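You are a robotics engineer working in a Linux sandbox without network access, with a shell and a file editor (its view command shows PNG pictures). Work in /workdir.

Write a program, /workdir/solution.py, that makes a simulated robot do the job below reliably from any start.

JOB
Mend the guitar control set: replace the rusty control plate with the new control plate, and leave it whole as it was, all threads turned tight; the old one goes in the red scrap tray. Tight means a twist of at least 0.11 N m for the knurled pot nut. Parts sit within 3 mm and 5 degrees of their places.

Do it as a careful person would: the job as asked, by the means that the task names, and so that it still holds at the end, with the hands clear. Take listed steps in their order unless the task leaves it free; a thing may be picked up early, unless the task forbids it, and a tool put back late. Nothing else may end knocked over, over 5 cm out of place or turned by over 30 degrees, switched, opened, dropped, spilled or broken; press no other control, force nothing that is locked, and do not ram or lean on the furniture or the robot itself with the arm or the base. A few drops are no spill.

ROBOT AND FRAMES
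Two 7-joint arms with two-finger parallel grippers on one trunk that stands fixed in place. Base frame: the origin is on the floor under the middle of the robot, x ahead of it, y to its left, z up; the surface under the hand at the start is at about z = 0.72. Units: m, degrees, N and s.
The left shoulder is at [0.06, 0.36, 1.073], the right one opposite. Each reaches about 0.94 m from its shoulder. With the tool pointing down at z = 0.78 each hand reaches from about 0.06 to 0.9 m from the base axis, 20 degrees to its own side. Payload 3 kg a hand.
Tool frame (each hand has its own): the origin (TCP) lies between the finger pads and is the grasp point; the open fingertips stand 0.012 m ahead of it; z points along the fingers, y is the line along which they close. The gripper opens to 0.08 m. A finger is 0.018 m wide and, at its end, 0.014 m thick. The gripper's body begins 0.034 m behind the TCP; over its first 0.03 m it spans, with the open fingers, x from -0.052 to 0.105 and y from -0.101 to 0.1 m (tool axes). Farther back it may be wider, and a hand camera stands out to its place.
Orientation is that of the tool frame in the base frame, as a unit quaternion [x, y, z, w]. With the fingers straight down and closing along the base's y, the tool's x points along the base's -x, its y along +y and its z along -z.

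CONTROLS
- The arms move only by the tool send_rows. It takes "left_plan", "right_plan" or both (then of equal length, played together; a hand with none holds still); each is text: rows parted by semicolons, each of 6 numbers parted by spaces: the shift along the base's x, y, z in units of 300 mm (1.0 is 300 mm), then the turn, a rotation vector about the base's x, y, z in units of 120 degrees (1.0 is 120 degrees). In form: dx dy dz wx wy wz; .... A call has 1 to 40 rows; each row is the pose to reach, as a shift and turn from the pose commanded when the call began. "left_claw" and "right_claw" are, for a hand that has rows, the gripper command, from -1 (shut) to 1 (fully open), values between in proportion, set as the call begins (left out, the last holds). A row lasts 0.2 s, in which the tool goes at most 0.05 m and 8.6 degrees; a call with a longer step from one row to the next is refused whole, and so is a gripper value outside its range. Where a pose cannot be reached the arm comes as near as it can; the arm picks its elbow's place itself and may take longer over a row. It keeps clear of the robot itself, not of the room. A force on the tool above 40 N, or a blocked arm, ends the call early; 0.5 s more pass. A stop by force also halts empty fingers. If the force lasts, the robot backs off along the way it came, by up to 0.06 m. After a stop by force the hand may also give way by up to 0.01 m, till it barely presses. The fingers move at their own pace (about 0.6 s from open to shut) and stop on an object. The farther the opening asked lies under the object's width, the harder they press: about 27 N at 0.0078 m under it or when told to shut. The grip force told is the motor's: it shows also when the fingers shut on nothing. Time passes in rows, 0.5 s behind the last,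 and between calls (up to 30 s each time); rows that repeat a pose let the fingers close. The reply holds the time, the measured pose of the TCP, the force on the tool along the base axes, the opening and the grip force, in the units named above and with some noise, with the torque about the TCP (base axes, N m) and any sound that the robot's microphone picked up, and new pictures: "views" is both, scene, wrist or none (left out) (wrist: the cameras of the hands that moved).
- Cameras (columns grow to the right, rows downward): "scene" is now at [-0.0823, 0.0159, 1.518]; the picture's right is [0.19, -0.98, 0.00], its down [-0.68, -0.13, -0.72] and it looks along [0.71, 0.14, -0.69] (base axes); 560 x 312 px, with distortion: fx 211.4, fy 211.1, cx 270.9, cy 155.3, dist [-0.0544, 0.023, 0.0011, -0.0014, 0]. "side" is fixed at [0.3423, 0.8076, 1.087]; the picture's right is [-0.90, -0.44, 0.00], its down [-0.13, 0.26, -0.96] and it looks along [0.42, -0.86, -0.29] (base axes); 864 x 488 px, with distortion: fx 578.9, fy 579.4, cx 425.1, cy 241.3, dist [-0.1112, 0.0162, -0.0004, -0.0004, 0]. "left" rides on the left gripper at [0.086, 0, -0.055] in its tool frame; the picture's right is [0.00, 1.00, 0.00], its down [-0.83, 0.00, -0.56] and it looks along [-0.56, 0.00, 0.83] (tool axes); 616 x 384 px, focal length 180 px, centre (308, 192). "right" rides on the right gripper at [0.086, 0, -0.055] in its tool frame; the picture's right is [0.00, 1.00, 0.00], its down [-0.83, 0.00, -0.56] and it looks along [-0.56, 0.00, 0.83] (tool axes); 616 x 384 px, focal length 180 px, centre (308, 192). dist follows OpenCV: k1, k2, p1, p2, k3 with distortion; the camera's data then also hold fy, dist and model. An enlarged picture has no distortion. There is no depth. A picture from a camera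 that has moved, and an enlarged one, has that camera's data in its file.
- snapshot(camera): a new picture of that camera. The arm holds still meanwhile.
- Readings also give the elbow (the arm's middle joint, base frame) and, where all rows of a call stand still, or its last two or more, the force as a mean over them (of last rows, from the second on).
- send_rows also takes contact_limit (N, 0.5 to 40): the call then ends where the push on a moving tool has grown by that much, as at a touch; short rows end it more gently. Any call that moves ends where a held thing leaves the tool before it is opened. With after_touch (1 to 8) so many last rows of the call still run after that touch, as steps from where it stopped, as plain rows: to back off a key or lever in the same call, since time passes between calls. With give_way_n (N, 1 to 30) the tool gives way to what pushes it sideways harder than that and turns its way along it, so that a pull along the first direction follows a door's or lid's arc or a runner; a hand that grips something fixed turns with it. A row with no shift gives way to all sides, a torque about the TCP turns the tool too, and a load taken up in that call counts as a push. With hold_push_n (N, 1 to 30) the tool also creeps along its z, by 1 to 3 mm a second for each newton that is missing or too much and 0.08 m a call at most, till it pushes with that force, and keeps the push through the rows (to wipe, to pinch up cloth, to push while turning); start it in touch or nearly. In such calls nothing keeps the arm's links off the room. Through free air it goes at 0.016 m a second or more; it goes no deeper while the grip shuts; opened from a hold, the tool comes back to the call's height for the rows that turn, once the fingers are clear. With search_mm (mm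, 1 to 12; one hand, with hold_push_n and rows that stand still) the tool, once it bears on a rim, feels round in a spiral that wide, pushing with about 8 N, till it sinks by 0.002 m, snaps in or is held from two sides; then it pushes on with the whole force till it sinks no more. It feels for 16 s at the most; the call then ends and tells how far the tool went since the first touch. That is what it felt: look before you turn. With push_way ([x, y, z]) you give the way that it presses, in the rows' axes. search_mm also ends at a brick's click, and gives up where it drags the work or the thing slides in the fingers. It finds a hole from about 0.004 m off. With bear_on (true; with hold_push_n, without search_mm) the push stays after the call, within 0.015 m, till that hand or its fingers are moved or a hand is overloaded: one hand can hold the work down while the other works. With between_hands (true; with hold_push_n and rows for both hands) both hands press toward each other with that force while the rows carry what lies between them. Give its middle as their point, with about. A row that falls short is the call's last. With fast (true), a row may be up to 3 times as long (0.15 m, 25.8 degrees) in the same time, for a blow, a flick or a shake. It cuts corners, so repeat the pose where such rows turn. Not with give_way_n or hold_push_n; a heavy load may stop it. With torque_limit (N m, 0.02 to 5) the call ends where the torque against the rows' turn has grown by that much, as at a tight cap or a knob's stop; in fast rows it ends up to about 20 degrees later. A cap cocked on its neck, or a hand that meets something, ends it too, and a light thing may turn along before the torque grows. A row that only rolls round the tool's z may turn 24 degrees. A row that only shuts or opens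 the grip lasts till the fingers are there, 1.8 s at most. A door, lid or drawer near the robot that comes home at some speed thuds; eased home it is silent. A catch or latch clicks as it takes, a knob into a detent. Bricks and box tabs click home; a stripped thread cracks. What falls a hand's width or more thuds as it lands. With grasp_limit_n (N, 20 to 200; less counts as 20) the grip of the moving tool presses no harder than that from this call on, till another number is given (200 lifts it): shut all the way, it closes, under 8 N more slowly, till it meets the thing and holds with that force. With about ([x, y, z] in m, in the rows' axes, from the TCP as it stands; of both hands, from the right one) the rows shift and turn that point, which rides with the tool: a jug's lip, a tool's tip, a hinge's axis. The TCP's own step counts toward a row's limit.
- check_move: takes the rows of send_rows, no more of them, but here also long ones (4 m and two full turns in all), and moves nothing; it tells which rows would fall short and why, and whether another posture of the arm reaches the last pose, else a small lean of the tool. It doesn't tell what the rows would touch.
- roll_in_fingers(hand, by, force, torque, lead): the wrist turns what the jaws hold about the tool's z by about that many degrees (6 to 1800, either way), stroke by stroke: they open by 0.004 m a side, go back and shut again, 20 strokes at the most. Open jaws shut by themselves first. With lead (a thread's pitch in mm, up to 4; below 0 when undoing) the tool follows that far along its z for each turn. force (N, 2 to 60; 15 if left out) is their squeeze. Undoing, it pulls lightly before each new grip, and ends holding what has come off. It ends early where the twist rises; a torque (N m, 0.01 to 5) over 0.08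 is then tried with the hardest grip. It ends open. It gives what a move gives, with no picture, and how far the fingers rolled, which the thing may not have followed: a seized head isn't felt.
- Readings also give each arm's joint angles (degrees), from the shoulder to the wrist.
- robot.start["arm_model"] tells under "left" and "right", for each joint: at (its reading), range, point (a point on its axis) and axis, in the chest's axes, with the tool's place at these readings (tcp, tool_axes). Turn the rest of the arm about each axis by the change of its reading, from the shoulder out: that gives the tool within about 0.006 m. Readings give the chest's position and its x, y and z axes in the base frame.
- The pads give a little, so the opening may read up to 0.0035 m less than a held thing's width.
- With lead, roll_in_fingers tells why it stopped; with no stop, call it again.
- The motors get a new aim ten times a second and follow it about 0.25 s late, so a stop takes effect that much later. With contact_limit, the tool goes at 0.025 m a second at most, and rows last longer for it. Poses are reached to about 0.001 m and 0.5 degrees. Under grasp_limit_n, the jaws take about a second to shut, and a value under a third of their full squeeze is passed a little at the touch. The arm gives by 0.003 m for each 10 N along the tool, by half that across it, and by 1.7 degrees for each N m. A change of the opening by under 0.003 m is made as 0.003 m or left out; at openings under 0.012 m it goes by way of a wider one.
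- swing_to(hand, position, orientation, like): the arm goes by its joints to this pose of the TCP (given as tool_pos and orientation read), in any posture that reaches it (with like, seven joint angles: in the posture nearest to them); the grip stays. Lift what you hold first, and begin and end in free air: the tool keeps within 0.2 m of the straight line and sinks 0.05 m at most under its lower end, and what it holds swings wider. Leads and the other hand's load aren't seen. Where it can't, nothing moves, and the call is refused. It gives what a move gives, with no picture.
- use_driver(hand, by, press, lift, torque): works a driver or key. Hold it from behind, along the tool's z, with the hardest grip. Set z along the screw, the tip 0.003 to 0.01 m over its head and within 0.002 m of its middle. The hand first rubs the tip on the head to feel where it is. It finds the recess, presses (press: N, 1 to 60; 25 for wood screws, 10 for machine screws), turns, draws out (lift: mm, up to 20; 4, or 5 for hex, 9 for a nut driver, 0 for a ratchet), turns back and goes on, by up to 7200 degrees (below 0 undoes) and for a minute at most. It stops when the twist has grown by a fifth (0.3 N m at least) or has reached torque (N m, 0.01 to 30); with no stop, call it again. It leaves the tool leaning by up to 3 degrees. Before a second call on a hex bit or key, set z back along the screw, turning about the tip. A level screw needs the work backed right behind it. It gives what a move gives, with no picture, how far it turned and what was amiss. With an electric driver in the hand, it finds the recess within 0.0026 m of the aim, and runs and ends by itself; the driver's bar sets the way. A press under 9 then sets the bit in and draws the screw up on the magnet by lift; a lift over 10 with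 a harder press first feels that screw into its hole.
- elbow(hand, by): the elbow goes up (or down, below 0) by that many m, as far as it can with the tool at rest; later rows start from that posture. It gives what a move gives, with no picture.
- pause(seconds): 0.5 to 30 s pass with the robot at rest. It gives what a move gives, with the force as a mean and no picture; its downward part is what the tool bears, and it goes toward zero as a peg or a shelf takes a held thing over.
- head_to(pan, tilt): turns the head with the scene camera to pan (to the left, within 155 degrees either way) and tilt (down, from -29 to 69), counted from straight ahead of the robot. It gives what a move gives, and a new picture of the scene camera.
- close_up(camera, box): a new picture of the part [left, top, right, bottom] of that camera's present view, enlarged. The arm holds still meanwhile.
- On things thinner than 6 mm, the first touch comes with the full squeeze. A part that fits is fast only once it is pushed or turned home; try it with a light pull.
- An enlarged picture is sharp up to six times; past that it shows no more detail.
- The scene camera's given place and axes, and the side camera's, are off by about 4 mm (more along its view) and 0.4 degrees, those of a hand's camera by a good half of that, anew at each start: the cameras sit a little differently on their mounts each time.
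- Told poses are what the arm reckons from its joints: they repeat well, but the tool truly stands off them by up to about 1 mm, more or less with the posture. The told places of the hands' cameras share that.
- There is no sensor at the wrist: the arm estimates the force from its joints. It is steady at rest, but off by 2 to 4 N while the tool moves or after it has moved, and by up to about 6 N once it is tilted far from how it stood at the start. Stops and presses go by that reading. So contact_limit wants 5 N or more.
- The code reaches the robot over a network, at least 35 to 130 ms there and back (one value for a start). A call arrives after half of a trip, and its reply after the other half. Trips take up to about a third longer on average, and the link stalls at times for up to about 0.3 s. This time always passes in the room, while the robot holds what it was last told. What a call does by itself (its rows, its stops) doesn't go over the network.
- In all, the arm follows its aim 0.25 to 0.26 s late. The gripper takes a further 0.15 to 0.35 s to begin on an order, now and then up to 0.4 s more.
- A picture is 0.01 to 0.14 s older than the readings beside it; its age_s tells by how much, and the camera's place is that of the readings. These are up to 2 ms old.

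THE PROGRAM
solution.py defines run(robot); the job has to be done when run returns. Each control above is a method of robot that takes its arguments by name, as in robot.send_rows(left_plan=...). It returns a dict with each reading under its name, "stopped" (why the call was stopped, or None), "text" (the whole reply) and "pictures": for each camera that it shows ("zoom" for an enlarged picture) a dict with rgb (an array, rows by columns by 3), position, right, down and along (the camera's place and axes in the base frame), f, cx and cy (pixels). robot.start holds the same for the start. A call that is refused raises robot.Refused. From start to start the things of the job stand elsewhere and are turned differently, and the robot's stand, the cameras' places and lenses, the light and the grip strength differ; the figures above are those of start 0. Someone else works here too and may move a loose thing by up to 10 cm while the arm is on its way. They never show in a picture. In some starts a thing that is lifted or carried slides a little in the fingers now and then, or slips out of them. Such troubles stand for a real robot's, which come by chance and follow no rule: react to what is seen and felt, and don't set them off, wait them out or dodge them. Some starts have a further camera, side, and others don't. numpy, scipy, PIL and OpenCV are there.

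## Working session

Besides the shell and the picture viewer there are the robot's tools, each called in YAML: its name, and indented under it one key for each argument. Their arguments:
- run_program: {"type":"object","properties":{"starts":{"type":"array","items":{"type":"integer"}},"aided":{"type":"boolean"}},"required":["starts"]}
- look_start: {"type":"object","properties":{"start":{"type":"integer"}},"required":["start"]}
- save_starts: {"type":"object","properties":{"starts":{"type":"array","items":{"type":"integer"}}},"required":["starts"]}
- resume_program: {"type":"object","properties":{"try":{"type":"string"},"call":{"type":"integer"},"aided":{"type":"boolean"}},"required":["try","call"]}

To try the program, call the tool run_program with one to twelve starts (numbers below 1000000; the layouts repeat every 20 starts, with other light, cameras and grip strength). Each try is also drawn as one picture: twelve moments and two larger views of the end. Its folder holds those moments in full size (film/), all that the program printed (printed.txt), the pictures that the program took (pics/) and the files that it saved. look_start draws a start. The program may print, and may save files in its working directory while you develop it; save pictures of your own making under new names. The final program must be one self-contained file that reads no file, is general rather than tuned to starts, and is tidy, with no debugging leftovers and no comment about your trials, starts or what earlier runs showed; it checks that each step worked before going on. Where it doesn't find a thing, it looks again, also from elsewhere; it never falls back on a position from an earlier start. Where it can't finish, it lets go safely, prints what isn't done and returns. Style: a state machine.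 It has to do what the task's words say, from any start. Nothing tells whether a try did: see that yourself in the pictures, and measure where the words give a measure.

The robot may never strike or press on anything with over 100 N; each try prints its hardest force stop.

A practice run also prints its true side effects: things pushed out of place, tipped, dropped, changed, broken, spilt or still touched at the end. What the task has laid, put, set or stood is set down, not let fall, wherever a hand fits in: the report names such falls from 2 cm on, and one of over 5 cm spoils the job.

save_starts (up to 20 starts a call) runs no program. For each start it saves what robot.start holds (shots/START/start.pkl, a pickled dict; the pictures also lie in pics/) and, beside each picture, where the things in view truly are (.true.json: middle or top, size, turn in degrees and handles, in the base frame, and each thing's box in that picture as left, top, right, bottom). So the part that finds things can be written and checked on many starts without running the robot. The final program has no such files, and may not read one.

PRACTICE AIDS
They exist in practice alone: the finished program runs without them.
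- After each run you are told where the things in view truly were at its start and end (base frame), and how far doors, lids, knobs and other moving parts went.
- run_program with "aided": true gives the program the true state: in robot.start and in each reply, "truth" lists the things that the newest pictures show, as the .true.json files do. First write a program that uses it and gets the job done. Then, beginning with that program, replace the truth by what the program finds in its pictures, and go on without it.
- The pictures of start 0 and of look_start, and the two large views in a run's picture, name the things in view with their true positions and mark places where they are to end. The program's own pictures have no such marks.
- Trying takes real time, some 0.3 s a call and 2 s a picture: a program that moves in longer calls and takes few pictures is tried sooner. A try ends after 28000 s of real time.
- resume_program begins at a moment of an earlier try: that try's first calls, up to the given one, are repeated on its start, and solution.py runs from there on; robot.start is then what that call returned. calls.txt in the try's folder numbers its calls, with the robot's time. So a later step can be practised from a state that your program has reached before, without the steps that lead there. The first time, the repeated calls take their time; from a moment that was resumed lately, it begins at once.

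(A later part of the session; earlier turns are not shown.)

```bash
cd /workdir; grep -n "==" runs/015_start4/log.txt; awk '/== scrap_plate/,/== tighten_nut middle/' runs/015_start4/log.txt | cut -c1-200 | grep -v "^ *[0-9]* *[0-9.]* *[lr] 1 \[ *-\?[01]\.[0-9 ] .*\]   ->" 
```

```text
1:   0    0.0 == survey
40:  27   44.0 == pull_knob outer knob
62:  46   68.1 == pull_knob middle knob
92:  69   94.8 == undo_nut outer nut
185: 156  215.6 == undo_nut middle nut
271: 237  333.6 == scrap_plate rusty plate
313: 276  385.7 == fit_plate new plate
351: 308  423.3 == tighten_nut outer nut
448: 400  549.4 == tighten_nut middle nut
541: 488  671.3 == push_knob outer knob
571: 509  697.8 == push_knob middle knob
601: 535  727.9 == inspect
 237  333.6 == scrap_plate rusty plate
 238  335.5     l 6 [  0.    0.  103.7   0.    0.    0. ]   -> [512.4 154.1 880.2] h=0.0 tl=0.3 w=24.0 g=0.0 F=[1.2, -0.4, -1.1] Mz=0.12 
 239  337.9     l 9 [-92.4 295.9 119.8  -0.2  -0.1  -0. ] o=80  -> [ 419.7  449.7 1000.8] h=0.2 tl=0.5 w=80.0 g=0.0 F=[0.4, -0.1, -0.9] Mz=-0.01 
 239  337.9  - calibrate
 240  342.2     r 15 [ 165.5  521.2 -140.5   -0.2    0.    -0.3]   -> [586.1  70.  860.6] h=0.0 tl=0.0 w=80.0 g=0.1 F=[-0.3, 1.1, -1.3] Mz=-0.13 
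 242  343.8   fit HOLDER [242] q=0.79 [584.5  69.7 729.    0.    0.  -90.3] d [-0.1 -1.5  0.   0.   0.  -0.2] 
 243  345.8     r 6 [  0.2  -2.3 -28.4   0.1  -0.  -46.1]   -> [584.2  70.2 830. ] h=-46.5 tl=0.3 w=80.0 g=0.0 F=[-2.2, -0.8, -1.1] Mz=-0.13 
 245  348.4     r 9 [ 0.3 -0.5 34.  -0.1 -0.3 69.8]   -> [584.3  69.1 863.2] h=23.4 tl=0.3 w=80.0 g=0.1 F=[0.6, -0.1, -1.6] Mz=0.04 
 247  350.9     r 9 [  0.2   0.6 -24.2  -0.1   0.3  69.9]   -> [585.   69.6 839.3] h=93.2 tl=0.2 w=80.0 g=0.0 F=[0.4, 0.8, -0.9] Mz=-0.15 
 249  353.3     r 9 [-0.5  0.1 24.7 -0.1  0.1 70.1]   -> [584.4  70.1 864.6] h=163.6 tl=0.4 w=80.0 g=0.0 F=[-0.7, 0.2, -2.0] Mz=0.02 
 251  355.8     r 9 [  0.1  -0.4 -35.6   0.3   0.3  69.8]   -> [584.3  69.6 828.7] h=233.3 tl=0.5 w=80.0 g=0.0 F=[0.8, 1.0, -0.2] Mz=0.05 
 252  355.8   fit HOLDER [244, 246, 248, 250, 252] q=0.77 [583.9  72.  729.    0.    0.  -90.2] d [-0.6  2.3  0.   0.   0.   0.1] [-0.8  1.1  1.6  0.1  0.2  0. ]
 252  355.8   fit HOLDER [244, 246, 248, 250, 252] q=0.82 [583.9  71.8 729.    0.    0.  -90.3] d [-0.  -0.2  0.   0.   0.  -0. ] [-0.6  1.1  1.4  0.   0.2  0.1]
 253  357.4     r 1 [0. 0. 0. 0. 0. 0.] o=49  -> [584.1  69.6 828.4] h=233.1 tl=0.2 w=49.0 g=0.1 F=[0.6, 0.7, 0.3] Mz=-0.07 
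 254  361.6     r 18 [  -0.2   -1.8   -0.8   -0.    -0.2 -143.3]   -> [584.   67.9 827.5] h=89.5 tl=0.2 w=49.0 g=0.0 F=[-0.6, 0.0, 0.3] Mz=-0.08 
 255  361.6   fit HOLDER [255] q=0.88 [583.9  71.4 729.    0.    0.  -90.3] d [ 0.  -0.4  0.   0.   0.  -0.1] 
 259  366.9     r 11 [ -0.3   0.6 -50.1  -0.1   0.1  -0. ]  {'contact_limit': 9} -> [583.1  67.7 776.5] h=89.7 tl=0.4 w=49.0 g=0.1 F=[0.1, -0.2, 0.6] Mz=0.04 
 260  368.5     r 1 [0. 0. 0. 0. 0. 0.] o=0  -> [583.3  67.7 776.7] h=89.7 tl=0.4 w=33.0 g=27.4 F=[-0.1, -0.3, 0.7] Mz=0.01 
 261  370.9     r 9 [ 0.  0. 35.  0.  0.  0.]   -> [583.5  67.3 812.8] h=89.7 tl=0.4 w=33.0 g=26.9 F=[1.0, 0.4, -1.2] Mz=-0.08 
 262  370.9       TRUE rusty control plate [0.584, 0.071, 0.807] -90.0 0
 262  370.9   fit PLATE [262] q=0.84 [583.4  71.1 806.5  -0.3  -0.4 -90.1] d [-0.7  0.1  0.4 -0.3 -0.4  0.2] 
 264  374.8     r 12 [   7.5 -197.     4.3    0.1   -0.5  -90. ]   -> [ 590.2 -128.8  829.3] h=-0.1 tl=0.3 w=33.0 g=27.0 F=[-0.2, 1.1, -1.2] Mz=-0.02 
 265  374.8       TRUE rusty control plate [0.594, -0.13, 0.824] -180.0 0
 265  374.8   fit TRAY [265] q=0.57 [ 594.2 -129.   729.     0.     0.    -0.2] d [-0.5  0.7  0.   0.   0.  -0.1] 
 265  374.8  - set_down 
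 267  376.8     r 3 [ -0.8   0.9 -56.7   0.   -0.1   0. ]   -> [ 590.7 -128.7  770. ] h=-0.5 tl=0.5 w=33.0 g=26.6 F=[0.6, 0.0, 0.4] Mz=-0.01 
 271  380.8     r 5 [ -0.1  -0.1 -24.8   0.1   0.1   0. ]  {'contact_limit': 9} -> [ 589.7 -129.6  745.1] h=-0.5 tl=0.2 w=33.0 g=27.1 F=[-0.5, -0.5, -0.4] Mz=0.0 
 272  382.2     r 20 [  0.   0. -20.   0.   0.   0.]  {'contact_limit': 5} -> [ 590.  -129.7  744.9] h=-0.5 tl=0.1 w=33.0 g=27.2 F=[-0.4, -0.6, 0.7] Mz=-0.02 ["stopped in row 4 (right hand): the force
 273  383.3     r 1 [0. 0. 0. 0. 0. 0.] o=43  -> [ 590.  -129.7  744.9] h=-0.5 tl=0.1 w=42.9 g=0.0 F=[-0.3, -0.4, 0.7] Mz=-0.02 
 274  384.7     r 4 [ 0.  0. 35.  0.  0.  0.]   -> [ 589.9 -129.8  779.7] h=-0.5 tl=0.0 w=42.9 g=0.1 F=[0.8, -0.3, -0.5] Mz=-0.06 
 275  385.7     r 2 [ 0.  0. 50. -0. -0. -0.]   -> [ 590.2 -129.4  829.8] h=-0.5 tl=0.0 w=42.9 g=0.0 F=[0.8, -0.1, -0.3] Mz=-0.12 
 276  385.7       TRUE rusty control plate [0.594, -0.13, 0.734] 180.0 0
 276  385.7   fit PLATE [276] q=0.46 [ 593.7 -129.3  738.6    0.     0.   180.3] d [-0.1  0.4  0.   0.   0.   0.6] 
 276  385.7 == fit_plate new plate
 277  387.0     r 3 [ 0.   0.  50.2  0.   0.   0. ]   -> [ 589.6 -129.3  879.9] h=-0.5 tl=0.0 w=42.9 g=0.0 F=[0.6, 0.7, -0.8] Mz=-0.08 
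 278  389.7     r 10 [-169.6 -320.7  120.1    0.     0.     0.5] o=80  -> [ 419.2 -450.8 1000.1] h=0.1 tl=0.4 w=79.8 g=0.1 F=[-0.5, -0.9, 0.2] Mz=0.06 
 279  390.9     l 1 [0. 0. 0. 0. 0. 0.] o=49  -> [ 419.9  449.4 1000.4] h=0.2 tl=0.3 w=49.0 g=0.1 F=[0.3, 0.8, -0.8] Mz=0.0 
 280  392.9     l 7 [ 124.9 -184.4 -143.1    0.2    0.2   -0.6]   -> [544.6 265.4 857.4] h=-0.1 tl=0.4 w=49.0 g=0.1 F=[-0.9, 0.8, 0.1] Mz=0.02 
 282  395.9     l 12 [  0.2  -0.4  -0.1  -0.4  -0.2 -90.2]   -> [545.1 265.  857.4] h=-90.5 tl=0.3 w=49.0 g=0.1 F=[-0.7, 0.9, -0.4] Mz=0.01 
 283  395.9   fit PLATE [281, 283] q=0.89 [545.2 265.4 736.6   0.    0.  -90.1] d [ 0.4  0.3 -0.7  0.   0.   0. ] 
 283  395.9   fit PLATE [281, 283] q=0.32 [544.4 265.2 738.6   0.    0.   88.6] d [-0.4  0.1  1.4  0.   0.  -1.2] 
 284  397.0     l 2 [  0.1  -3.6 -43.2   0.3  -0.    0.3]   -> [544.9 260.8 814.4] h=-90.0 tl=0.1 w=49.0 g=0.1 F=[-0.2, -0.6, 0.9] Mz=0.05 
 285  397.0       TRUE red tape gun [0.93, 0.496, 0.749] -90.0 0
 285  397.0   fit PLATE [285] q=0.89 [545.  265.1 736.6   0.    0.  -90.2] d [-0.2 -0.3  0.   0.   0.  -0. ] 
 289  403.0     l 15 [ -0.1  -0.7 -70.3  -0.1  -0.1  -0.2]  {'contact_limit': 9} -> [545.6 261.  744.1] h=-90.3 tl=0.2 w=49.0 g=0.0 F=[0.2, -0.4, 0.5] Mz=0.11 
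 290  404.0     l 1 [0. 0. 0. 0. 0. 0.] o=0  -> [545.6 261.  744.1] h=-90.4 tl=0.3 w=32.6 g=27.0 F=[0.1, -0.4, 0.4] Mz=0.11 
 291  405.6     l 5 [ 0.  0. 20.  0.  0.  0.]   -> [545.3 260.7 763.8] h=-90.4 tl=0.3 w=32.6 g=27.2 F=[0.2, -0.3, -2.4] Mz=0.07 
 292  405.6       TRUE new control plate [0.546, 0.265, 0.759] -90.0 1
 292  405.6   fit PLATE [292] q=0.85 [545.8 265.2 758.6   0.2   0.1 -89.8] d [1.1 0.4 2.3 0.2 0.1 0.4] 
 293  406.6     l 2 [ 0.   0.  62.2  0.   0.   0. ]   -> [545.7 261.1 825.4] h=-90.3 tl=0.1 w=32.6 g=27.4 F=[-0.7, 0.5, -1.8] Mz=0.13 
 294  408.2     l 5 [  37.7 -194.2    0.6   -0.1    0.1   -0.6]   -> [583.   66.9 826.6] h=-91.1 tl=0.5 w=32.6 g=26.5 F=[0.9, 0.7, -0.1] Mz=0.15 
 295  408.2       TRUE new control plate [0.583, 0.071, 0.822] -91.0 1
 295  408.2   fit HOLDER [295] q=0.93 [584.2  71.4 729.    0.    0.  -90. ] d [ 0.3 -0.   0.   0.   0.   0.3] 
 297  409.1       TRUE new control plate [0.584, 0.07, 0.801] -90.0 1
 297  409.1   fit PLATE [297] q=0.93 [584.4  70.3 800.4   0.2  -0.6 -90.3] d [-0.2 -0.1 -0.1  0.2 -0.1 -0.1] 
 301  412.3     l 1 [ 0.2  0.6 -4.   0.2  0.1  0.2]  {'contact_limit': 9} -> [583.4  66.6 801.4] h=-90.3 tl=0.6 w=32.6 g=27.5 F=[0.2, 0.2, -1.3] Mz=0.0 
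 302  415.7     l 14 [  0.   0. -14.   0.   0.   0.]  {'contact_limit': 5} -> [583.9  67.8 786.8] h=-90.2 tl=0.6 w=32.6 g=27.1 F=[-0.3, -0.5, -0.8] Mz=0.25 
 305  420.7     l 16 [  0.   0. -16.   0.   0.   0.]  {'contact_limit': 5} -> [584.1  66.8 776. ] h=-90.6 tl=0.2 w=32.6 g=27.1 F=[-0.2, 0.0, -0.6] Mz=0.22 ["stopped in row 14 (left hand): the force on
 306  420.7       TRUE new control plate [0.584, 0.071, 0.771] -90.0 1
 306  420.7   fit PLATE [306] q=0.88 [584.5  71.2 770.8   0.4  -0.1 -90.2] d [0.1 0.  0.1 0.1 0.3 0. ] 
 307  421.7     l 1 [0. 0. 0. 0. 0. 0.] o=43  -> [584.1  66.8 776. ] h=-90.6 tl=0.2 w=42.6 g=0.1 F=[-0.1, -0.3, -0.7] Mz=0.22 
 308  423.3     l 5 [ 0.  0. 50.  0.  0.  0.]   -> [583.6  67.  826. ] h=-90.8 tl=0.2 w=42.6 g=0.1 F=[-0.5, 1.2, -0.7] Mz=0.08 
 308  423.3 == tighten_nut outer nut
 308  423.3  - pick_round outer nut
 309  424.5     l 1 [0. 0. 0. 0. 0. 0.] o=28  -> [583.8  67.  826.3] h=-90.6 tl=0.2 w=28.6 g=0.0 F=[0.1, 1.4, 0.2] Mz=0.08 
 310  427.5     l 12 [-69.4 -65.3  -0.3   0.1   0.1  90.6]   -> [514.2   1.3 825.6] h=-0.1 tl=0.2 w=28.6 g=0.1 F=[0.6, 0.1, 0.5] Mz=0.12 
 311  428.4     l 2 [  0.2   0.4 -43.4   0.1  -0.1   0.1]   -> [515.1   2.4 782.2] h=-0.3 tl=0.3 w=28.6 g=0.1 F=[-0.4, 0.7, -0.1] Mz=0.1 
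 312  428.4       TRUE new control plate [0.584, 0.071, 0.771] -90.0 0
 312  428.4   fit NUT [312] q=0.79 [514.5   2.  729.    0.    0.  -46.9] d [0.1 0.3 0.  0.  0.  0. ] 
 315  432.5     l 8 [  0.1   0.1 -37.   -0.2   0.   -0.2]  {'contact_limit': 9} -> [515.    2.2 746.2] h=0.1 tl=0.3 w=28.6 g=0.1 F=[-0.4, 0.2, 0.6] Mz=0.18 
 316  434.6     l 8 [ 0.  0. -8.  0.  0.  0.]  {'contact_limit': 5} -> [514.5   2.1 741.1] h=0.1 tl=0.3 w=28.6 g=0.0 F=[-1.0, 0.2, 0.3] Mz=0.04 ["stopped in row 8 (left hand): the force on the tool ch
 317  435.4     l 1 [0. 0. 1. 0. 0. 0.]   -> [514.9   2.4 742.3] h=0.1 tl=0.3 w=28.6 g=0.1 F=[-0.5, -0.2, 0.5] Mz=0.05 
 321  438.9     l 1 [0. 0. 0. 0. 0. 0.] o=0  -> [514.8   2.5 742. ] h=-0.3 tl=0.3 w=14.1 g=27.0 F=[-1.1, -0.7, 0.1] Mz=0.15 
 322  440.0     l 3 [ 0.  0. 84. -0. -0. -0.]   -> [514.3   2.1 826. ] h=-0.3 tl=0.3 w=14.1 g=26.9 F=[0.3, -0.4, -1.4] Mz=0.15 
 323  441.0     l 2 [69.9 11.3  0.   0.2  0.1  0.3]   -> [585.1  13.4 826.5] h=-0.0 tl=0.5 w=14.1 g=26.9 F=[0.1, -0.9, 0.3] Mz=0.09 
 324  441.0       TRUE knurled pot nut [0.585, 0.013, 0.817] 113.0 0
 324  441.0   fit HOLDER [324] q=0.78 [584.4  71.8 729.    0.    0.  -89.9] d [0.1 0.4 0.  0.  0.  0.1] 
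 325  441.0       TRUE knurled pot nut [0.585, 0.014, 0.816] 113.0 0
 325  441.0   fit NUT [325] q=0.66 [586.   13.6 813.3  -0.4   0.2 -46.6] d [1.3 0.7 0.  0.  0.  0. ] 
 326  443.3     l 7 [ -0.7   0.4 -14.3   0.5  -0.2  47.6]   -> [584.5  14.1 812.1] h=47.2 tl=0.4 w=14.1 g=27.4 F=[0.3, 0.2, -0.2] Mz=0.09 
 330  447.0     l 4 [  0.2   0.1 -17.3   0.2  -0.2  -0.2]  {'contact_limit': 9} -> [584.8  13.6 795.7] h=47.3 tl=0.4 w=14.1 g=26.7 F=[0.1, 0.9, 0.2] Mz=-0.01 
 331  448.8     l 9 [ 0.  0. -9.  0.  0.  0.]  {'contact_limit': 6} -> [584.2  14.  789.9] h=47.3 tl=0.3 w=14.1 g=26.7 F=[0.1, 0.2, -0.4] Mz=0.01 ["stopped in row 6 (left hand): the force on the tool 
 333  452.6     l 12 [   0.     0.    -0.6    0.     0.  -270. ]   -> [583.8  14.2 789.5] h=-222.9 tl=0.3 w=14.1 g=27.2 F=[-3.1, -0.4, 3.3] Mz=0.12 
 334  454.2     l 1 [0. 0. 0. 0. 0. 0.] o=24  -> [583.8  14.2 789.5] h=-223.0 tl=0.3 w=24.0 g=0.0 F=[0.9, -0.5, 0.9] Mz=0.11 
 335  454.9     l 1 [0. 0. 1. 0. 0. 0.]   -> [584.5  14.2 789.3] h=-222.5 tl=0.3 w=24.0 g=0.1 F=[0.1, -0.8, 0.0] Mz=0.14 
 336  457.5     l 10 [  0.    0.    0.    0.    0.  222.5]   -> [584.8  14.6 789.1] h=0.2 tl=0.3 w=24.0 g=0.0 F=[1.1, -0.8, 0.1] Mz=0.02 
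 338  459.2     l 1 [ 0.1 -0.  -0.7 -0.   0.2  0.3]  {'contact_limit': 9} -> [584.5  13.4 789. ] h=0.1 tl=0.3 w=24.0 g=0.0 F=[0.0, 0.0, 0.0] Mz=0.16 
 339  461.1     l 9 [ 0.  0. -9.  0.  0.  0.]  {'contact_limit': 5} -> [584.1  13.5 784.8] h=0.1 tl=0.3 w=24.0 g=0.2 F=[0.0, -0.6, 1.2] Mz=0.08 ["stopped in row 6 (left hand): the force on the tool ch
 341  463.0     l 3 [ 0.   0.   0.   0.   0.  47.5]   -> [584.8  13.4 786.2] h=48.2 tl=0.6 w=24.0 g=0.1 F=[0.4, -0.1, -0.8] Mz=0.07 
 345  466.5     l 1 [0. 0. 0. 0. 0. 0.] o=0  -> [583.8  13.5 789.1] h=47.5 tl=0.3 w=14.1 g=27.2 F=[0.7, 0.4, -1.2] Mz=-0.01 
 346  469.5     l 12 [   0.     0.    -0.6    0.     0.  -270. ]   -> [583.8  13.4 788.6] h=-222.7 tl=0.3 w=14.1 g=27.4 F=[2.2, -5.0, 0.0] Mz=0.14 
 347  470.7     l 1 [0. 0. 0. 0. 0. 0.] o=24  -> [583.6  14.2 788.7] h=-222.3 tl=0.3 w=24.0 g=0.1 F=[1.2, -1.2, 0.1] Mz=0.17 
 348  473.6     l 12 [  0.    0.    0.    0.    0.  269.9]   -> [583.9  14.5 788.2] h=48.0 tl=0.4 w=24.0 g=0.0 F=[-0.5, 0.0, -0.9] Mz=0.08 
 352  477.1     l 1 [0. 0. 0. 0. 0. 0.] o=0  -> [583.7  14.4 788.7] h=47.6 tl=0.3 w=14.1 g=27.5 F=[-1.0, -0.5, -0.7] Mz=0.07 
 353  480.2     l 12 [   0.     0.    -0.6    0.     0.  -270.1]   -> [583.7  14.3 788.3] h=-222.3 tl=0.3 w=14.1 g=27.1 F=[-1.2, -0.9, 0.2] Mz=0.04 
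 354  480.9     l 1 [0. 0. 2. 0. 0. 0.]   -> [583.7  14.3 788.3] h=-222.3 tl=0.2 w=14.1 g=26.9 F=[0.0, -1.1, -1.9] Mz=0.04 
 356  482.9     l 1 [0. 0. 0. 0. 0. 0.] o=24  -> [583.8  14.3 788.3] h=-222.3 tl=0.3 w=24.0 g=0.1 F=[0.1, -0.7, 0.2] Mz=0.07 
 357  485.9     l 12 [  0.    0.    0.    0.    0.  269.9]   -> [584.5  14.5 788.1] h=48.2 tl=0.3 w=24.0 g=0.0 F=[0.9, -1.3, 0.0] Mz=0.05 
 361  489.4     l 1 [0. 0. 0. 0. 0. 0.] o=0  -> [584.6  14.6 788. ] h=47.5 tl=0.4 w=14.1 g=27.2 F=[1.2, -0.7, 0.4] Mz=0.01 
 362  492.4     l 12 [   0.     0.    -0.6    0.     0.  -270. ]   -> [584.   14.4 787.5] h=-222.9 tl=0.3 w=14.1 g=27.1 F=[-3.1, -1.8, 0.3] Mz=0.02 
 363  493.5     l 1 [0. 0. 0. 0. 0. 0.] o=24  -> [584.6  14.7 786.9] h=-222.5 tl=0.3 w=24.0 g=0.1 F=[0.4, -1.0, 0.0] Mz=-0.03 
 364  496.7     l 12 [  0.   0.   0.   0.   0. 270.]   -> [584.8  14.6 787.6] h=48.1 tl=0.6 w=24.0 g=0.2 F=[0.5, -1.2, -0.3] Mz=0.11 
 368  500.1     l 1 [0. 0. 0. 0. 0. 0.] o=0  -> [584.7  13.1 787.3] h=47.4 tl=0.4 w=14.1 g=27.0 F=[-0.2, -0.1, -0.9] Mz=0.07 
 369  503.1     l 12 [   0.     0.    -0.6    0.     0.  -269.8]   -> [584.4  12.6 786.9] h=-222.5 tl=0.3 w=14.1 g=27.2 F=[-2.6, 1.0, 0.5] Mz=0.12 
 370  504.3     l 1 [0. 0. 0. 0. 0. 0.] o=24  -> [585.4  12.7 786.9] h=-222.5 tl=0.3 w=24.0 g=0.1 F=[0.7, 0.1, 0.4] Mz=0.15 
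 371  507.4     l 12 [  0.   0.   0.   0.   0. 270.]   -> [584.4  13.  787.3] h=48.0 tl=0.4 w=24.0 g=0.0 F=[-1.0, -0.7, -0.7] Mz=0.09 
 375  510.9     l 1 [0. 0. 0. 0. 0. 0.] o=0  -> [584.1  13.5 786.5] h=47.8 tl=0.5 w=14.1 g=27.0 F=[-1.9, 0.7, 0.0] Mz=0.04 
 376  513.9     l 12 [   0.     0.    -0.6    0.     0.  -270.2]   -> [583.6  13.3 785.9] h=-222.6 tl=0.4 w=14.1 g=27.1 F=[-2.9, 0.4, -0.8] Mz=0.01 
 377  514.8     l 1 [0. 0. 0. 0. 0. 0.] o=24  -> [584.3  13.3 786.3] h=-222.6 tl=0.4 w=24.0 g=0.1 F=[0.2, 0.3, -1.3] Mz=0.1 
 378  517.9     l 12 [  0.    0.    0.    0.    0.  270.1]   -> [584.3  12.8 786.4] h=47.8 tl=0.4 w=24.0 g=0.1 F=[-1.2, 0.2, -0.1] Mz=0.08 
 382  521.4     l 1 [0. 0. 0. 0. 0. 0.] o=0  -> [584.6  13.8 786.8] h=47.2 tl=0.4 w=14.1 g=26.8 F=[-0.3, -0.3, -1.0] Mz=0.07 
 383  524.4     l 12 [   0.     0.    -0.6    0.     0.  -269.6]   -> [583.4  14.4 786.4] h=-222.8 tl=0.3 w=14.1 g=26.7 F=[-3.5, 0.8, -0.2] Mz=0.15 
 384  525.4     l 1 [0. 0. 0. 0. 0. 0.] o=24  -> [584.5  14.8 786.3] h=-222.3 tl=0.2 w=24.0 g=0.0 F=[-0.7, 0.3, -0.2] Mz=0.1 
 385  528.4     l 12 [  0.    0.    0.    0.    0.  269.9]   -> [584.8  14.9 786.2] h=48.0 tl=0.5 w=24.0 g=0.1 F=[0.2, 0.3, -0.6] Mz=0.12 
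 389  531.9     l 1 [0. 0. 0. 0. 0. 0.] o=0  -> [583.7  14.  786.2] h=47.6 tl=0.4 w=14.1 g=26.8 F=[1.6, -0.2, 0.1] Mz=0.1 
 390  534.8     l 12 [  0.   0.   0.   0.   0. -45.]  {'torque_limit': 0.14} -> [583.7  14.1 786.1] h=2.7 tl=0.3 w=14.1 g=26.9 F=[1.3, -0.4, 0.4] Mz=0.02 
 391  537.4     l 10 [   0.     0.    -0.6    0.     0.  -225.2]   -> [583.5  13.8 785.8] h=-222.8 tl=0.1 w=14.1 g=27.2 F=[-2.8, -0.6, 0.1] Mz=0.03 
 392  538.4     l 1 [0. 0. 0. 0. 0. 0.] o=24  -> [583.9  13.8 785.4] h=-222.6 tl=0.1 w=24.0 g=0.0 F=[-0.2, -1.1, 0.0] Mz=0.15 
 393  541.4     l 12 [  0.    0.    0.    0.    0.  270.1]   -> [583.9  14.2 785.4] h=48.0 tl=0.1 w=24.0 g=0.2 F=[0.0, -0.6, -0.3] Mz=0.01 
 397  544.8     l 1 [0. 0. 0. 0. 0. 0.] o=0  -> [584.3  14.4 785.5] h=47.5 tl=0.1 w=14.1 g=26.8 F=[-1.4, 0.0, 1.0] Mz=0.11 
 398  547.0     l 12 [  0.   0.   0.   0.   0. -45.]  {'torque_limit': 0.14} -> [584.4  14.3 785.5] h=29.5 tl=0.4 w=14.1 g=26.8 F=[0.0, 0.3, -0.6] Mz=0.02 ['stopped in row 6 (left hand): the torque gr
 399  548.0     l 1 [0. 0. 0. 0. 0. 0.] o=24  -> [584.4  14.2 785.5] h=29.5 tl=0.3 w=24.0 g=0.1 F=[0.0, 0.3, -0.6] Mz=0.04 
 400  549.4     l 4 [ 0.  0. 40.  0.  0.  0.]   -> [583.8  14.8 825.2] h=29.5 tl=0.3 w=24.0 g=0.1 F=[-0.7, 0.0, -1.4] Mz=0.08 
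 400  549.4 == tighten_nut middle nut
```

```bash
cd /workdir; ls runs/015_start4/pics | grep png | head -20 | tr '\n' ' '; head -12 runs/015_start4/calls.txt | cut -c1-150; tail -3 runs/015_start4/calls.txt | cut -c1-150;  awk '/== push_knob outer/,/== inspect/' runs/015_start4/log.txt | cut -c1-330 | grep -v "^ *[0-9]* *[0-9.]* *[lr] 1 \[ *-\?[01]\.[0-9 ] .*\]   ->" ; tail -8 runs/015_start4/log.txt; tail -32 runs/015_start2/log.txt | head -22| cut -c1-220
```

```text
000_left.png 000_right.png 000_scene.png 000_side.png 005_zoom.png 008_zoom.png 010_zoom.png 012_zoom.png 015_zoom.png 017_zoom.png 021_zoom.png 023_zoom.png 026_zoom.png 028_zoom.png 031_zoom.png 033_zoom.png 036_zoom.png 039_zoom.png 056_zoom.png 060_zoom.png 1 4.1 s send_rows
2 6.5 s send_rows
3 9.2 s send_rows
4 9.3 s close_up
5 11.8 s send_rows
6 11.9 s close_up
7 14.3 s send_rows
8 14.4 s close_up
9 16.8 s send_rows
10 16.8 s close_up
11 19.2 s send_rows
12 19.3 s close_up
537 728.8 s close_up
538 730.0 s send_rows
539 732.8 s send_rows
 488  671.3 == push_knob outer knob
 488  671.3  - pick_round outer knob
 489  672.3     l 1 [0. 0. 0. 0. 0. 0.] o=33  -> [582.6  68.1 825.4] h=26.5 tl=0.1 w=33.0 g=0.0 F=[-0.3, 0.4, -0.5] Mz=0.0 
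 490  673.7     l 4 [-65.7 -15.9   0.6  -0.   -0.1 -26.6]   -> [517.   52.4 826.3] h=-0.1 tl=0.4 w=33.0 g=0.0 F=[0.4, -0.8, -1.1] Mz=0.1 
 491  674.6     l 2 [ -0.1  -0.2 -43.3   0.1   0.3  -0. ]   -> [516.7  51.4 782.9] h=-0.3 tl=0.5 w=33.0 g=0.1 F=[0.2, -0.3, 0.1] Mz=0.11 
 492  674.6       TRUE new control plate [0.583, 0.072, 0.771] -90.0 0
 492  674.6       TRUE knurled pot nut [0.584, 0.068, 0.775] 140.0 0
 492  674.6       TRUE knurled pot nut [0.583, 0.014, 0.775] 143.0 0
 492  674.6   fit KNOB [492] q=0.67 [516.3  52.2 729.    0.    0.  -90.6] d [-0.6 -0.   0.   0.   0.   0. ] 
 496  679.2     l 8 [ -0.5  -0.4 -36.6  -0.3  -0.3   0.2]  {'contact_limit': 9} -> [516.1  51.7 745.8] h=0.1 tl=0.2 w=33.0 g=0.1 F=[-1.1, 0.2, 0.0] Mz=0.05 
 497  681.5     l 8 [ 0.  0. -8.  0.  0.  0.]  {'contact_limit': 5} -> [516.7  52.2 741.1] h=0.1 tl=0.1 w=33.0 g=0.1 F=[-1.1, 0.7, 0.6] Mz=0.11 ["stopped in row 8 (left hand): the force on the tool changed by as much as was asked; the commanded pose now lies on the row's line, as far along as the tool got"]
 499  683.4     l 1 [0. 0. 0. 0. 0. 0.] o=0  -> [516.5  52.2 742.5] h=0.1 tl=0.2 w=19.0 g=27.3 F=[-1.1, 0.3, 0.8] Mz=0.09 
 500  684.6     l 3 [ 0.   0.  83.5 -0.  -0.  -0. ]   -> [516.3  52.2 826.4] h=0.1 tl=0.1 w=19.0 g=26.9 F=[0.7, -0.2, -1.1] Mz=0.09 
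 501  685.6     l 2 [ 67.5 -38.1   2.6  -0.   -0.1  -0.3]   -> [583.2  14.4 829.1] h=-0.5 tl=0.3 w=19.0 g=27.5 F=[-0.1, 0.5, -1.0] Mz=0.22 
 502  685.6       TRUE knurled control knob [0.584, 0.014, 0.826] -91.0 0
 502  685.6   fit HOLDER [502] q=0.74 [583.5  72.6 729.    0.    0.  -90.3] d [-0.5  0.6  0.   0.   0.  -0.2] 
 503  685.6   fit KNOB [503] q=0.49 [584.5  14.6 815.1   0.2  -0.1 -91.1] d [1.4 0.3 0.  0.  0.  0. ] 
 504  687.2     l 4 [ -0.    0.2 -19.1   0.2   0.1   0.1]  {'contact_limit': 9} -> [583.4  14.3 809.7] h=-0.5 tl=0.3 w=19.0 g=27.1 F=[-0.7, 0.9, -1.0] Mz=0.13 
 505  691.6     l 18 [  0.   0. -18.   0.   0.   0.]  {'contact_limit': 6} -> [583.6  14.2 794.2] h=-0.5 tl=0.3 w=19.0 g=26.6 F=[-0.8, -0.3, 0.6] Mz=0.07 ["stopped in row 18 (left hand): the force on the tool changed by as much as was asked; the commanded pose now lies on the row's line, as far along as the tool got"]
 506  694.7     l 13 [  0.    0.  -12.2   0.    0.    0. ]  {'contact_limit': 25} -> [584.8  13.8 789.1] h=-0.3 tl=0.4 w=19.0 g=27.0 F=[-2.9, 0.6, 13.1] Mz=0.13 
 507  694.7       TRUE new control plate [0.584, 0.071, 0.771] -90.0 0
 507  694.7       TRUE knurled pot nut [0.584, 0.014, 0.775] 143.0 0
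 507  694.7       TRUE knurled control knob [0.584, 0.014, 0.791] -93.0 0
 507  694.7   fit KNOB [507] q=0.26 [584.8  13.7 775.1   0.3  -0.2 -91. ] d [ 0.  -0.1  0.   0.   0.   0. ] 
 508  696.4     l 1 [0. 0. 0. 0. 0. 0.] o=29  -> [584.8  13.9 789.3] h=-0.3 tl=0.4 w=29.0 g=0.1 F=[0.1, -1.4, -0.6] Mz=0.14 
 509  697.8     l 4 [ 0.  0. 35.  0.  0.  0.]   -> [583.2  14.5 817.2] h=-0.3 tl=0.3 w=29.0 g=0.1 F=[-0.1, -0.5, -0.8] Mz=0.03 
 509  697.8 == push_knob middle knob
 509  697.8  - pick_round middle knob
 510  699.1     l 1 [0. 0. 0. 0. 0. 0.] o=33  -> [583.3  14.4 816.7] h=-0.3 tl=0.3 w=33.0 g=0.0 F=[0.1, 0.1, -1.2] Mz=0.09 
 512  701.0     l 3 [-65.4  88.2   0.   -0.2   0.2   0. ]   -> [518.5 102.8 825.6] h=-0.0 tl=0.4 w=33.0 g=0.1 F=[0.5, -0.5, -1.0] Mz=0.13 
 513  702.0     l 2 [ -0.8  -0.3 -42.6   0.3  -0.2  -0.3]   -> [517.7 101.9 783.2] h=-0.6 tl=0.2 w=33.0 g=0.1 F=[-0.6, -0.6, -0.4] Mz=0.04 
 514  702.0   fit KNOB [514] q=0.60 [517.6 103.  729.    0.    0.  -90.2] d [-0.   0.5  0.   0.   0.   0. ] 
 516  705.1     l 8 [  0.1   0.1 -37.   -0.1  -0.1  -0.2]  {'contact_limit': 9} -> [517.1 103.4 746.9] h=-0.1 tl=0.2 w=33.0 g=0.1 F=[1.3, 0.2, -0.1] Mz=0.2 
 517  707.4     l 8 [ 0.  0. -8.  0.  0.  0.]  {'contact_limit': 5} -> [517.7 103.3 741.3] h=-0.1 tl=0.2 w=33.0 g=0.1 F=[0.8, -0.2, 0.6] Mz=0.13 ["stopped in row 8 (left hand): the force on the tool changed by as much as was asked; the commanded pose now lies on the row's line, as far along as the tool got"]
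 522  711.7     l 1 [0. 0. 0. 0. 0. 0.] o=0  -> [517.8 101.9 743.2] h=0.1 tl=0.4 w=18.9 g=26.8 F=[0.0, 0.1, -1.1] Mz=0.09 
 523  712.8     l 3 [ 0.   0.  82.8  0.   0.   0. ]   -> [517.  102.8 825.7] h=0.1 tl=0.6 w=18.9 g=26.6 F=[-0.5, -1.0, -0.3] Mz=0.06 
 524  714.0     l 2 [ 66.5 -34.2   3.3  -0.3  -0.5  -0.4]   -> [584.1  68.3 829.6] h=-0.3 tl=0.3 w=18.9 g=27.1 F=[-1.2, 0.2, 0.6] Mz=0.19 
 525  714.0       TRUE knurled control knob [0.584, 0.068, 0.826] -91.0 1
 525  714.0   fit HOLDER [525] q=0.75 [583.8  71.7 729.    0.    0.  -90.2] d [ 0.3 -0.9  0.   0.   0.   0.1] 
 526  714.0   fit KNOB [526] q=0.53 [584.8  68.5 815.6   0.6  -0.5 -90.6] d [ 0.8 -0.8  0.   0.   0.   0. ] 
 530  718.0     l 4 [ -0.   -0.3 -18.9   0.2  -0.2   0.3]  {'contact_limit': 9} -> [583.5  68.1 810. ] h=-0.5 tl=0.3 w=18.9 g=26.8 F=[-0.1, -0.3, 1.2] Mz=0.13 
 531  722.1     l 18 [  0.   0. -18.   0.   0.   0.]  {'contact_limit': 6} -> [583.8  67.7 794.4] h=-0.5 tl=0.4 w=18.9 g=27.0 F=[-2.0, 0.8, 4.3] Mz=0.15 
 532  725.3     l 13 [  0.    0.  -12.4   0.    0.    0. ]  {'contact_limit': 25} -> [583.9  68.  793.5] h=-0.3 tl=0.6 w=18.9 g=27.1 F=[-0.2, 0.0, 0.7] Mz=0.14 ['heard: snap', "stopped in row 13 (left hand): the force on the tool changed by as much as was asked; the commanded pose now lies on the row's line, as far along as the 
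 533  725.3       TRUE knurled control knob [0.584, 0.068, 0.79] -91.0 0
 533  725.3   fit KNOB [533] q=0.50 [584.6  68.2 779.5   0.8  -0.7 -90.6] d [ 0.7 -0.8  0.   0.   0.   0. ] 
 534  726.5     l 1 [0. 0. 0. 0. 0. 0.] o=29  -> [583.7  68.  793. ] h=0.1 tl=0.4 w=29.0 g=0.1 F=[-0.1, -0.3, -0.2] Mz=0.09 
 535  727.9     l 4 [ 0.  0. 35.  0.  0.  0.]   -> [583.7  68.1 828.2] h=0.1 tl=0.4 w=29.0 g=0.0 F=[1.2, -0.3, -0.7] Mz=0.02 
 535  727.9 == inspect
 533  725.3   fit KNOB [533] q=0.50 [584.6  68.2 779.5   0.8  -0.7 -90.6] d [ 0.7 -0.8  0.   0.   0.   0. ] 
 534  726.5     l 1 [0. 0. 0. 0. 0. 0.] o=29  -> [583.7  68.  793. ] h=0.1 tl=0.4 w=29.0 g=0.1 F=[-0.1, -0.3, -0.2] Mz=0.09 
 535  727.9     l 4 [ 0.  0. 35.  0.  0.  0.]   -> [583.7  68.1 828.2] h=0.1 tl=0.4 w=29.0 g=0.0 F=[1.2, -0.3, -0.7] Mz=0.02 
 535  727.9 == inspect
 536  728.7     l 1 [ 0.1  3.6 10.8 -0.2  0.3 -0.3]   -> [583.8  71.9 837.9] h=-0.5 tl=0.3 w=29.0 g=0.0 F=[0.1, -0.6, -0.8] Mz=0.1 
 537  728.7   fit HOLDER [537] q=0.78 [584.1  71.9 729.    0.    0.  -90.4] d [ 0.3  0.2  0.   0.   0.  -0.2] 
 538  730.0     l 3 [ 0.   0.  42.1  0.   0.   0. ]   -> [583.7  71.7 880.5] h=-0.5 tl=0.3 w=29.0 g=0.0 F=[-0.5, -0.2, -0.7] Mz=0.13 
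 539  732.8     l 11 [-163.7  378.3  119.5   -0.1   -0.2    0.5] o=80  -> [420.2 450.  999.7] h=-0.1 tl=0.4 w=79.5 g=0.0 F=[0.4, 0.4, -0.8] Mz=0.23 
 278  387.3     l 1 [ -0.1  -0.3 -20.7  -0.1  -0.    0. ]   -> [584.3 -35.3 806.1] h=-90.6 tl=0.3 w=32.6 g=26.1 F=[-0.4, -2.0, 0.5] Mz=-0.09 
 279  387.3       TRUE new control plate [0.584, -0.03, 0.801] -90.0 0
 279  387.3   fit PLATE [279] q=0.90 [584.  -32.2 799.    0.1  -0.2 -90.3] d [-0.1 -0.5 -0.2  0.1 -0.2  0. ] 
 280  388.2     l 1 [ 0.4  0.6  0.   0.2  0.1 -0. ]   -> [584.3 -35.  806.3] h=-90.6 tl=0.3 w=32.6 g=25.6 F=[-0.5, -1.9, 0.5] Mz=-0.09 
 281  389.2     l 1 [ 0.4  0.3 -0.2  0.2  0.1 -0. ]   -> [584.7 -33.8 806.4] h=-90.6 tl=0.5 w=32.6 g=26.1 F=[-0.5, -1.0, -1.1] Mz=-0.1 
 282  389.9     l 1 [-0.  -0.9 -0.3 -0.3  0.3 -0. ]   -> [584.8 -34.9 806.1] h=-90.6 tl=0.8 w=32.6 g=26.0 F=[-1.0, -1.0, -1.1] Mz=-0.03 
 283  390.7     l 1 [-0.1  0.2 -3.   0.2 -0.4 -0. ]  {'contact_limit': 9} -> [584.8 -34.8 803.4] h=-90.6 tl=0.5 w=32.6 g=26.6 F=[-0.5, -1.6, 0.1] Mz=0.05 
 284  394.0     l 14 [  0.   0. -14.   0.   0.   0.]  {'contact_limit': 5} -> [585.  -34.9 788.9] h=-90.6 tl=0.5 w=32.6 g=26.1 F=[-0.5, -1.1, 0.0] Mz=-0.02 
 285  394.8     l 1 [-0.3  0.2  0.2 -0.3  0.3 -0. ]   -> [584.9 -35.2 789.9] h=-90.6 tl=0.3 w=32.6 g=25.8 F=[0.0, -0.6, -0.3] Mz=-0.05 
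 286  395.5     l 1 [-0.2  0.5 -0.8  0.2  0.1 -0. ]   -> [583.9 -34.4 788.4] h=-90.6 tl=0.3 w=32.6 g=25.9 F=[-0.4, -0.4, -0.2] Mz=-0.04 
 287  396.3     l 1 [ 0.8 -0.3  0.7  0.2  0.1 -0. ]   -> [585.2 -34.6 788.8] h=-90.7 tl=0.8 w=32.6 g=25.4 F=[-1.7, -0.9, -1.1] Mz=-0.09 
 288  398.6     l 16 [  0.   0. -16.   0.   0.   0.]  {'contact_limit': 5} -> [585.2 -35.5 784.3] h=-90.7 tl=0.8 w=32.6 g=24.9 F=[-0.5, -0.9, 0.3] Mz=-0.01 ["stopped in row 9 (left hand): the force on the tool changed by
 289  398.6       TRUE new control plate [0.585, -0.031, 0.779] -90.0 0
 289  398.6   fit PLATE [289] q=0.85 [584.9 -32.4 777.2  -0.3  -0.3 -90.3] d [ 0.  -0.1 -0.  -0.  -0.6  0. ] 
 289  398.6 !! SETBACK fit_plate the new plate does not go down over the pots
 289  398.6 Traceback (most recent call last):
  File "solution.py", line 975, in run
    try: _run(_Robot(robot))
         ~~~~^^^^^^^^^^^^^^^
  File "solution.py", line 895, in run
    Mender(robot).work()
    ~~~~~~~~~~~~~~~~~~^^
```

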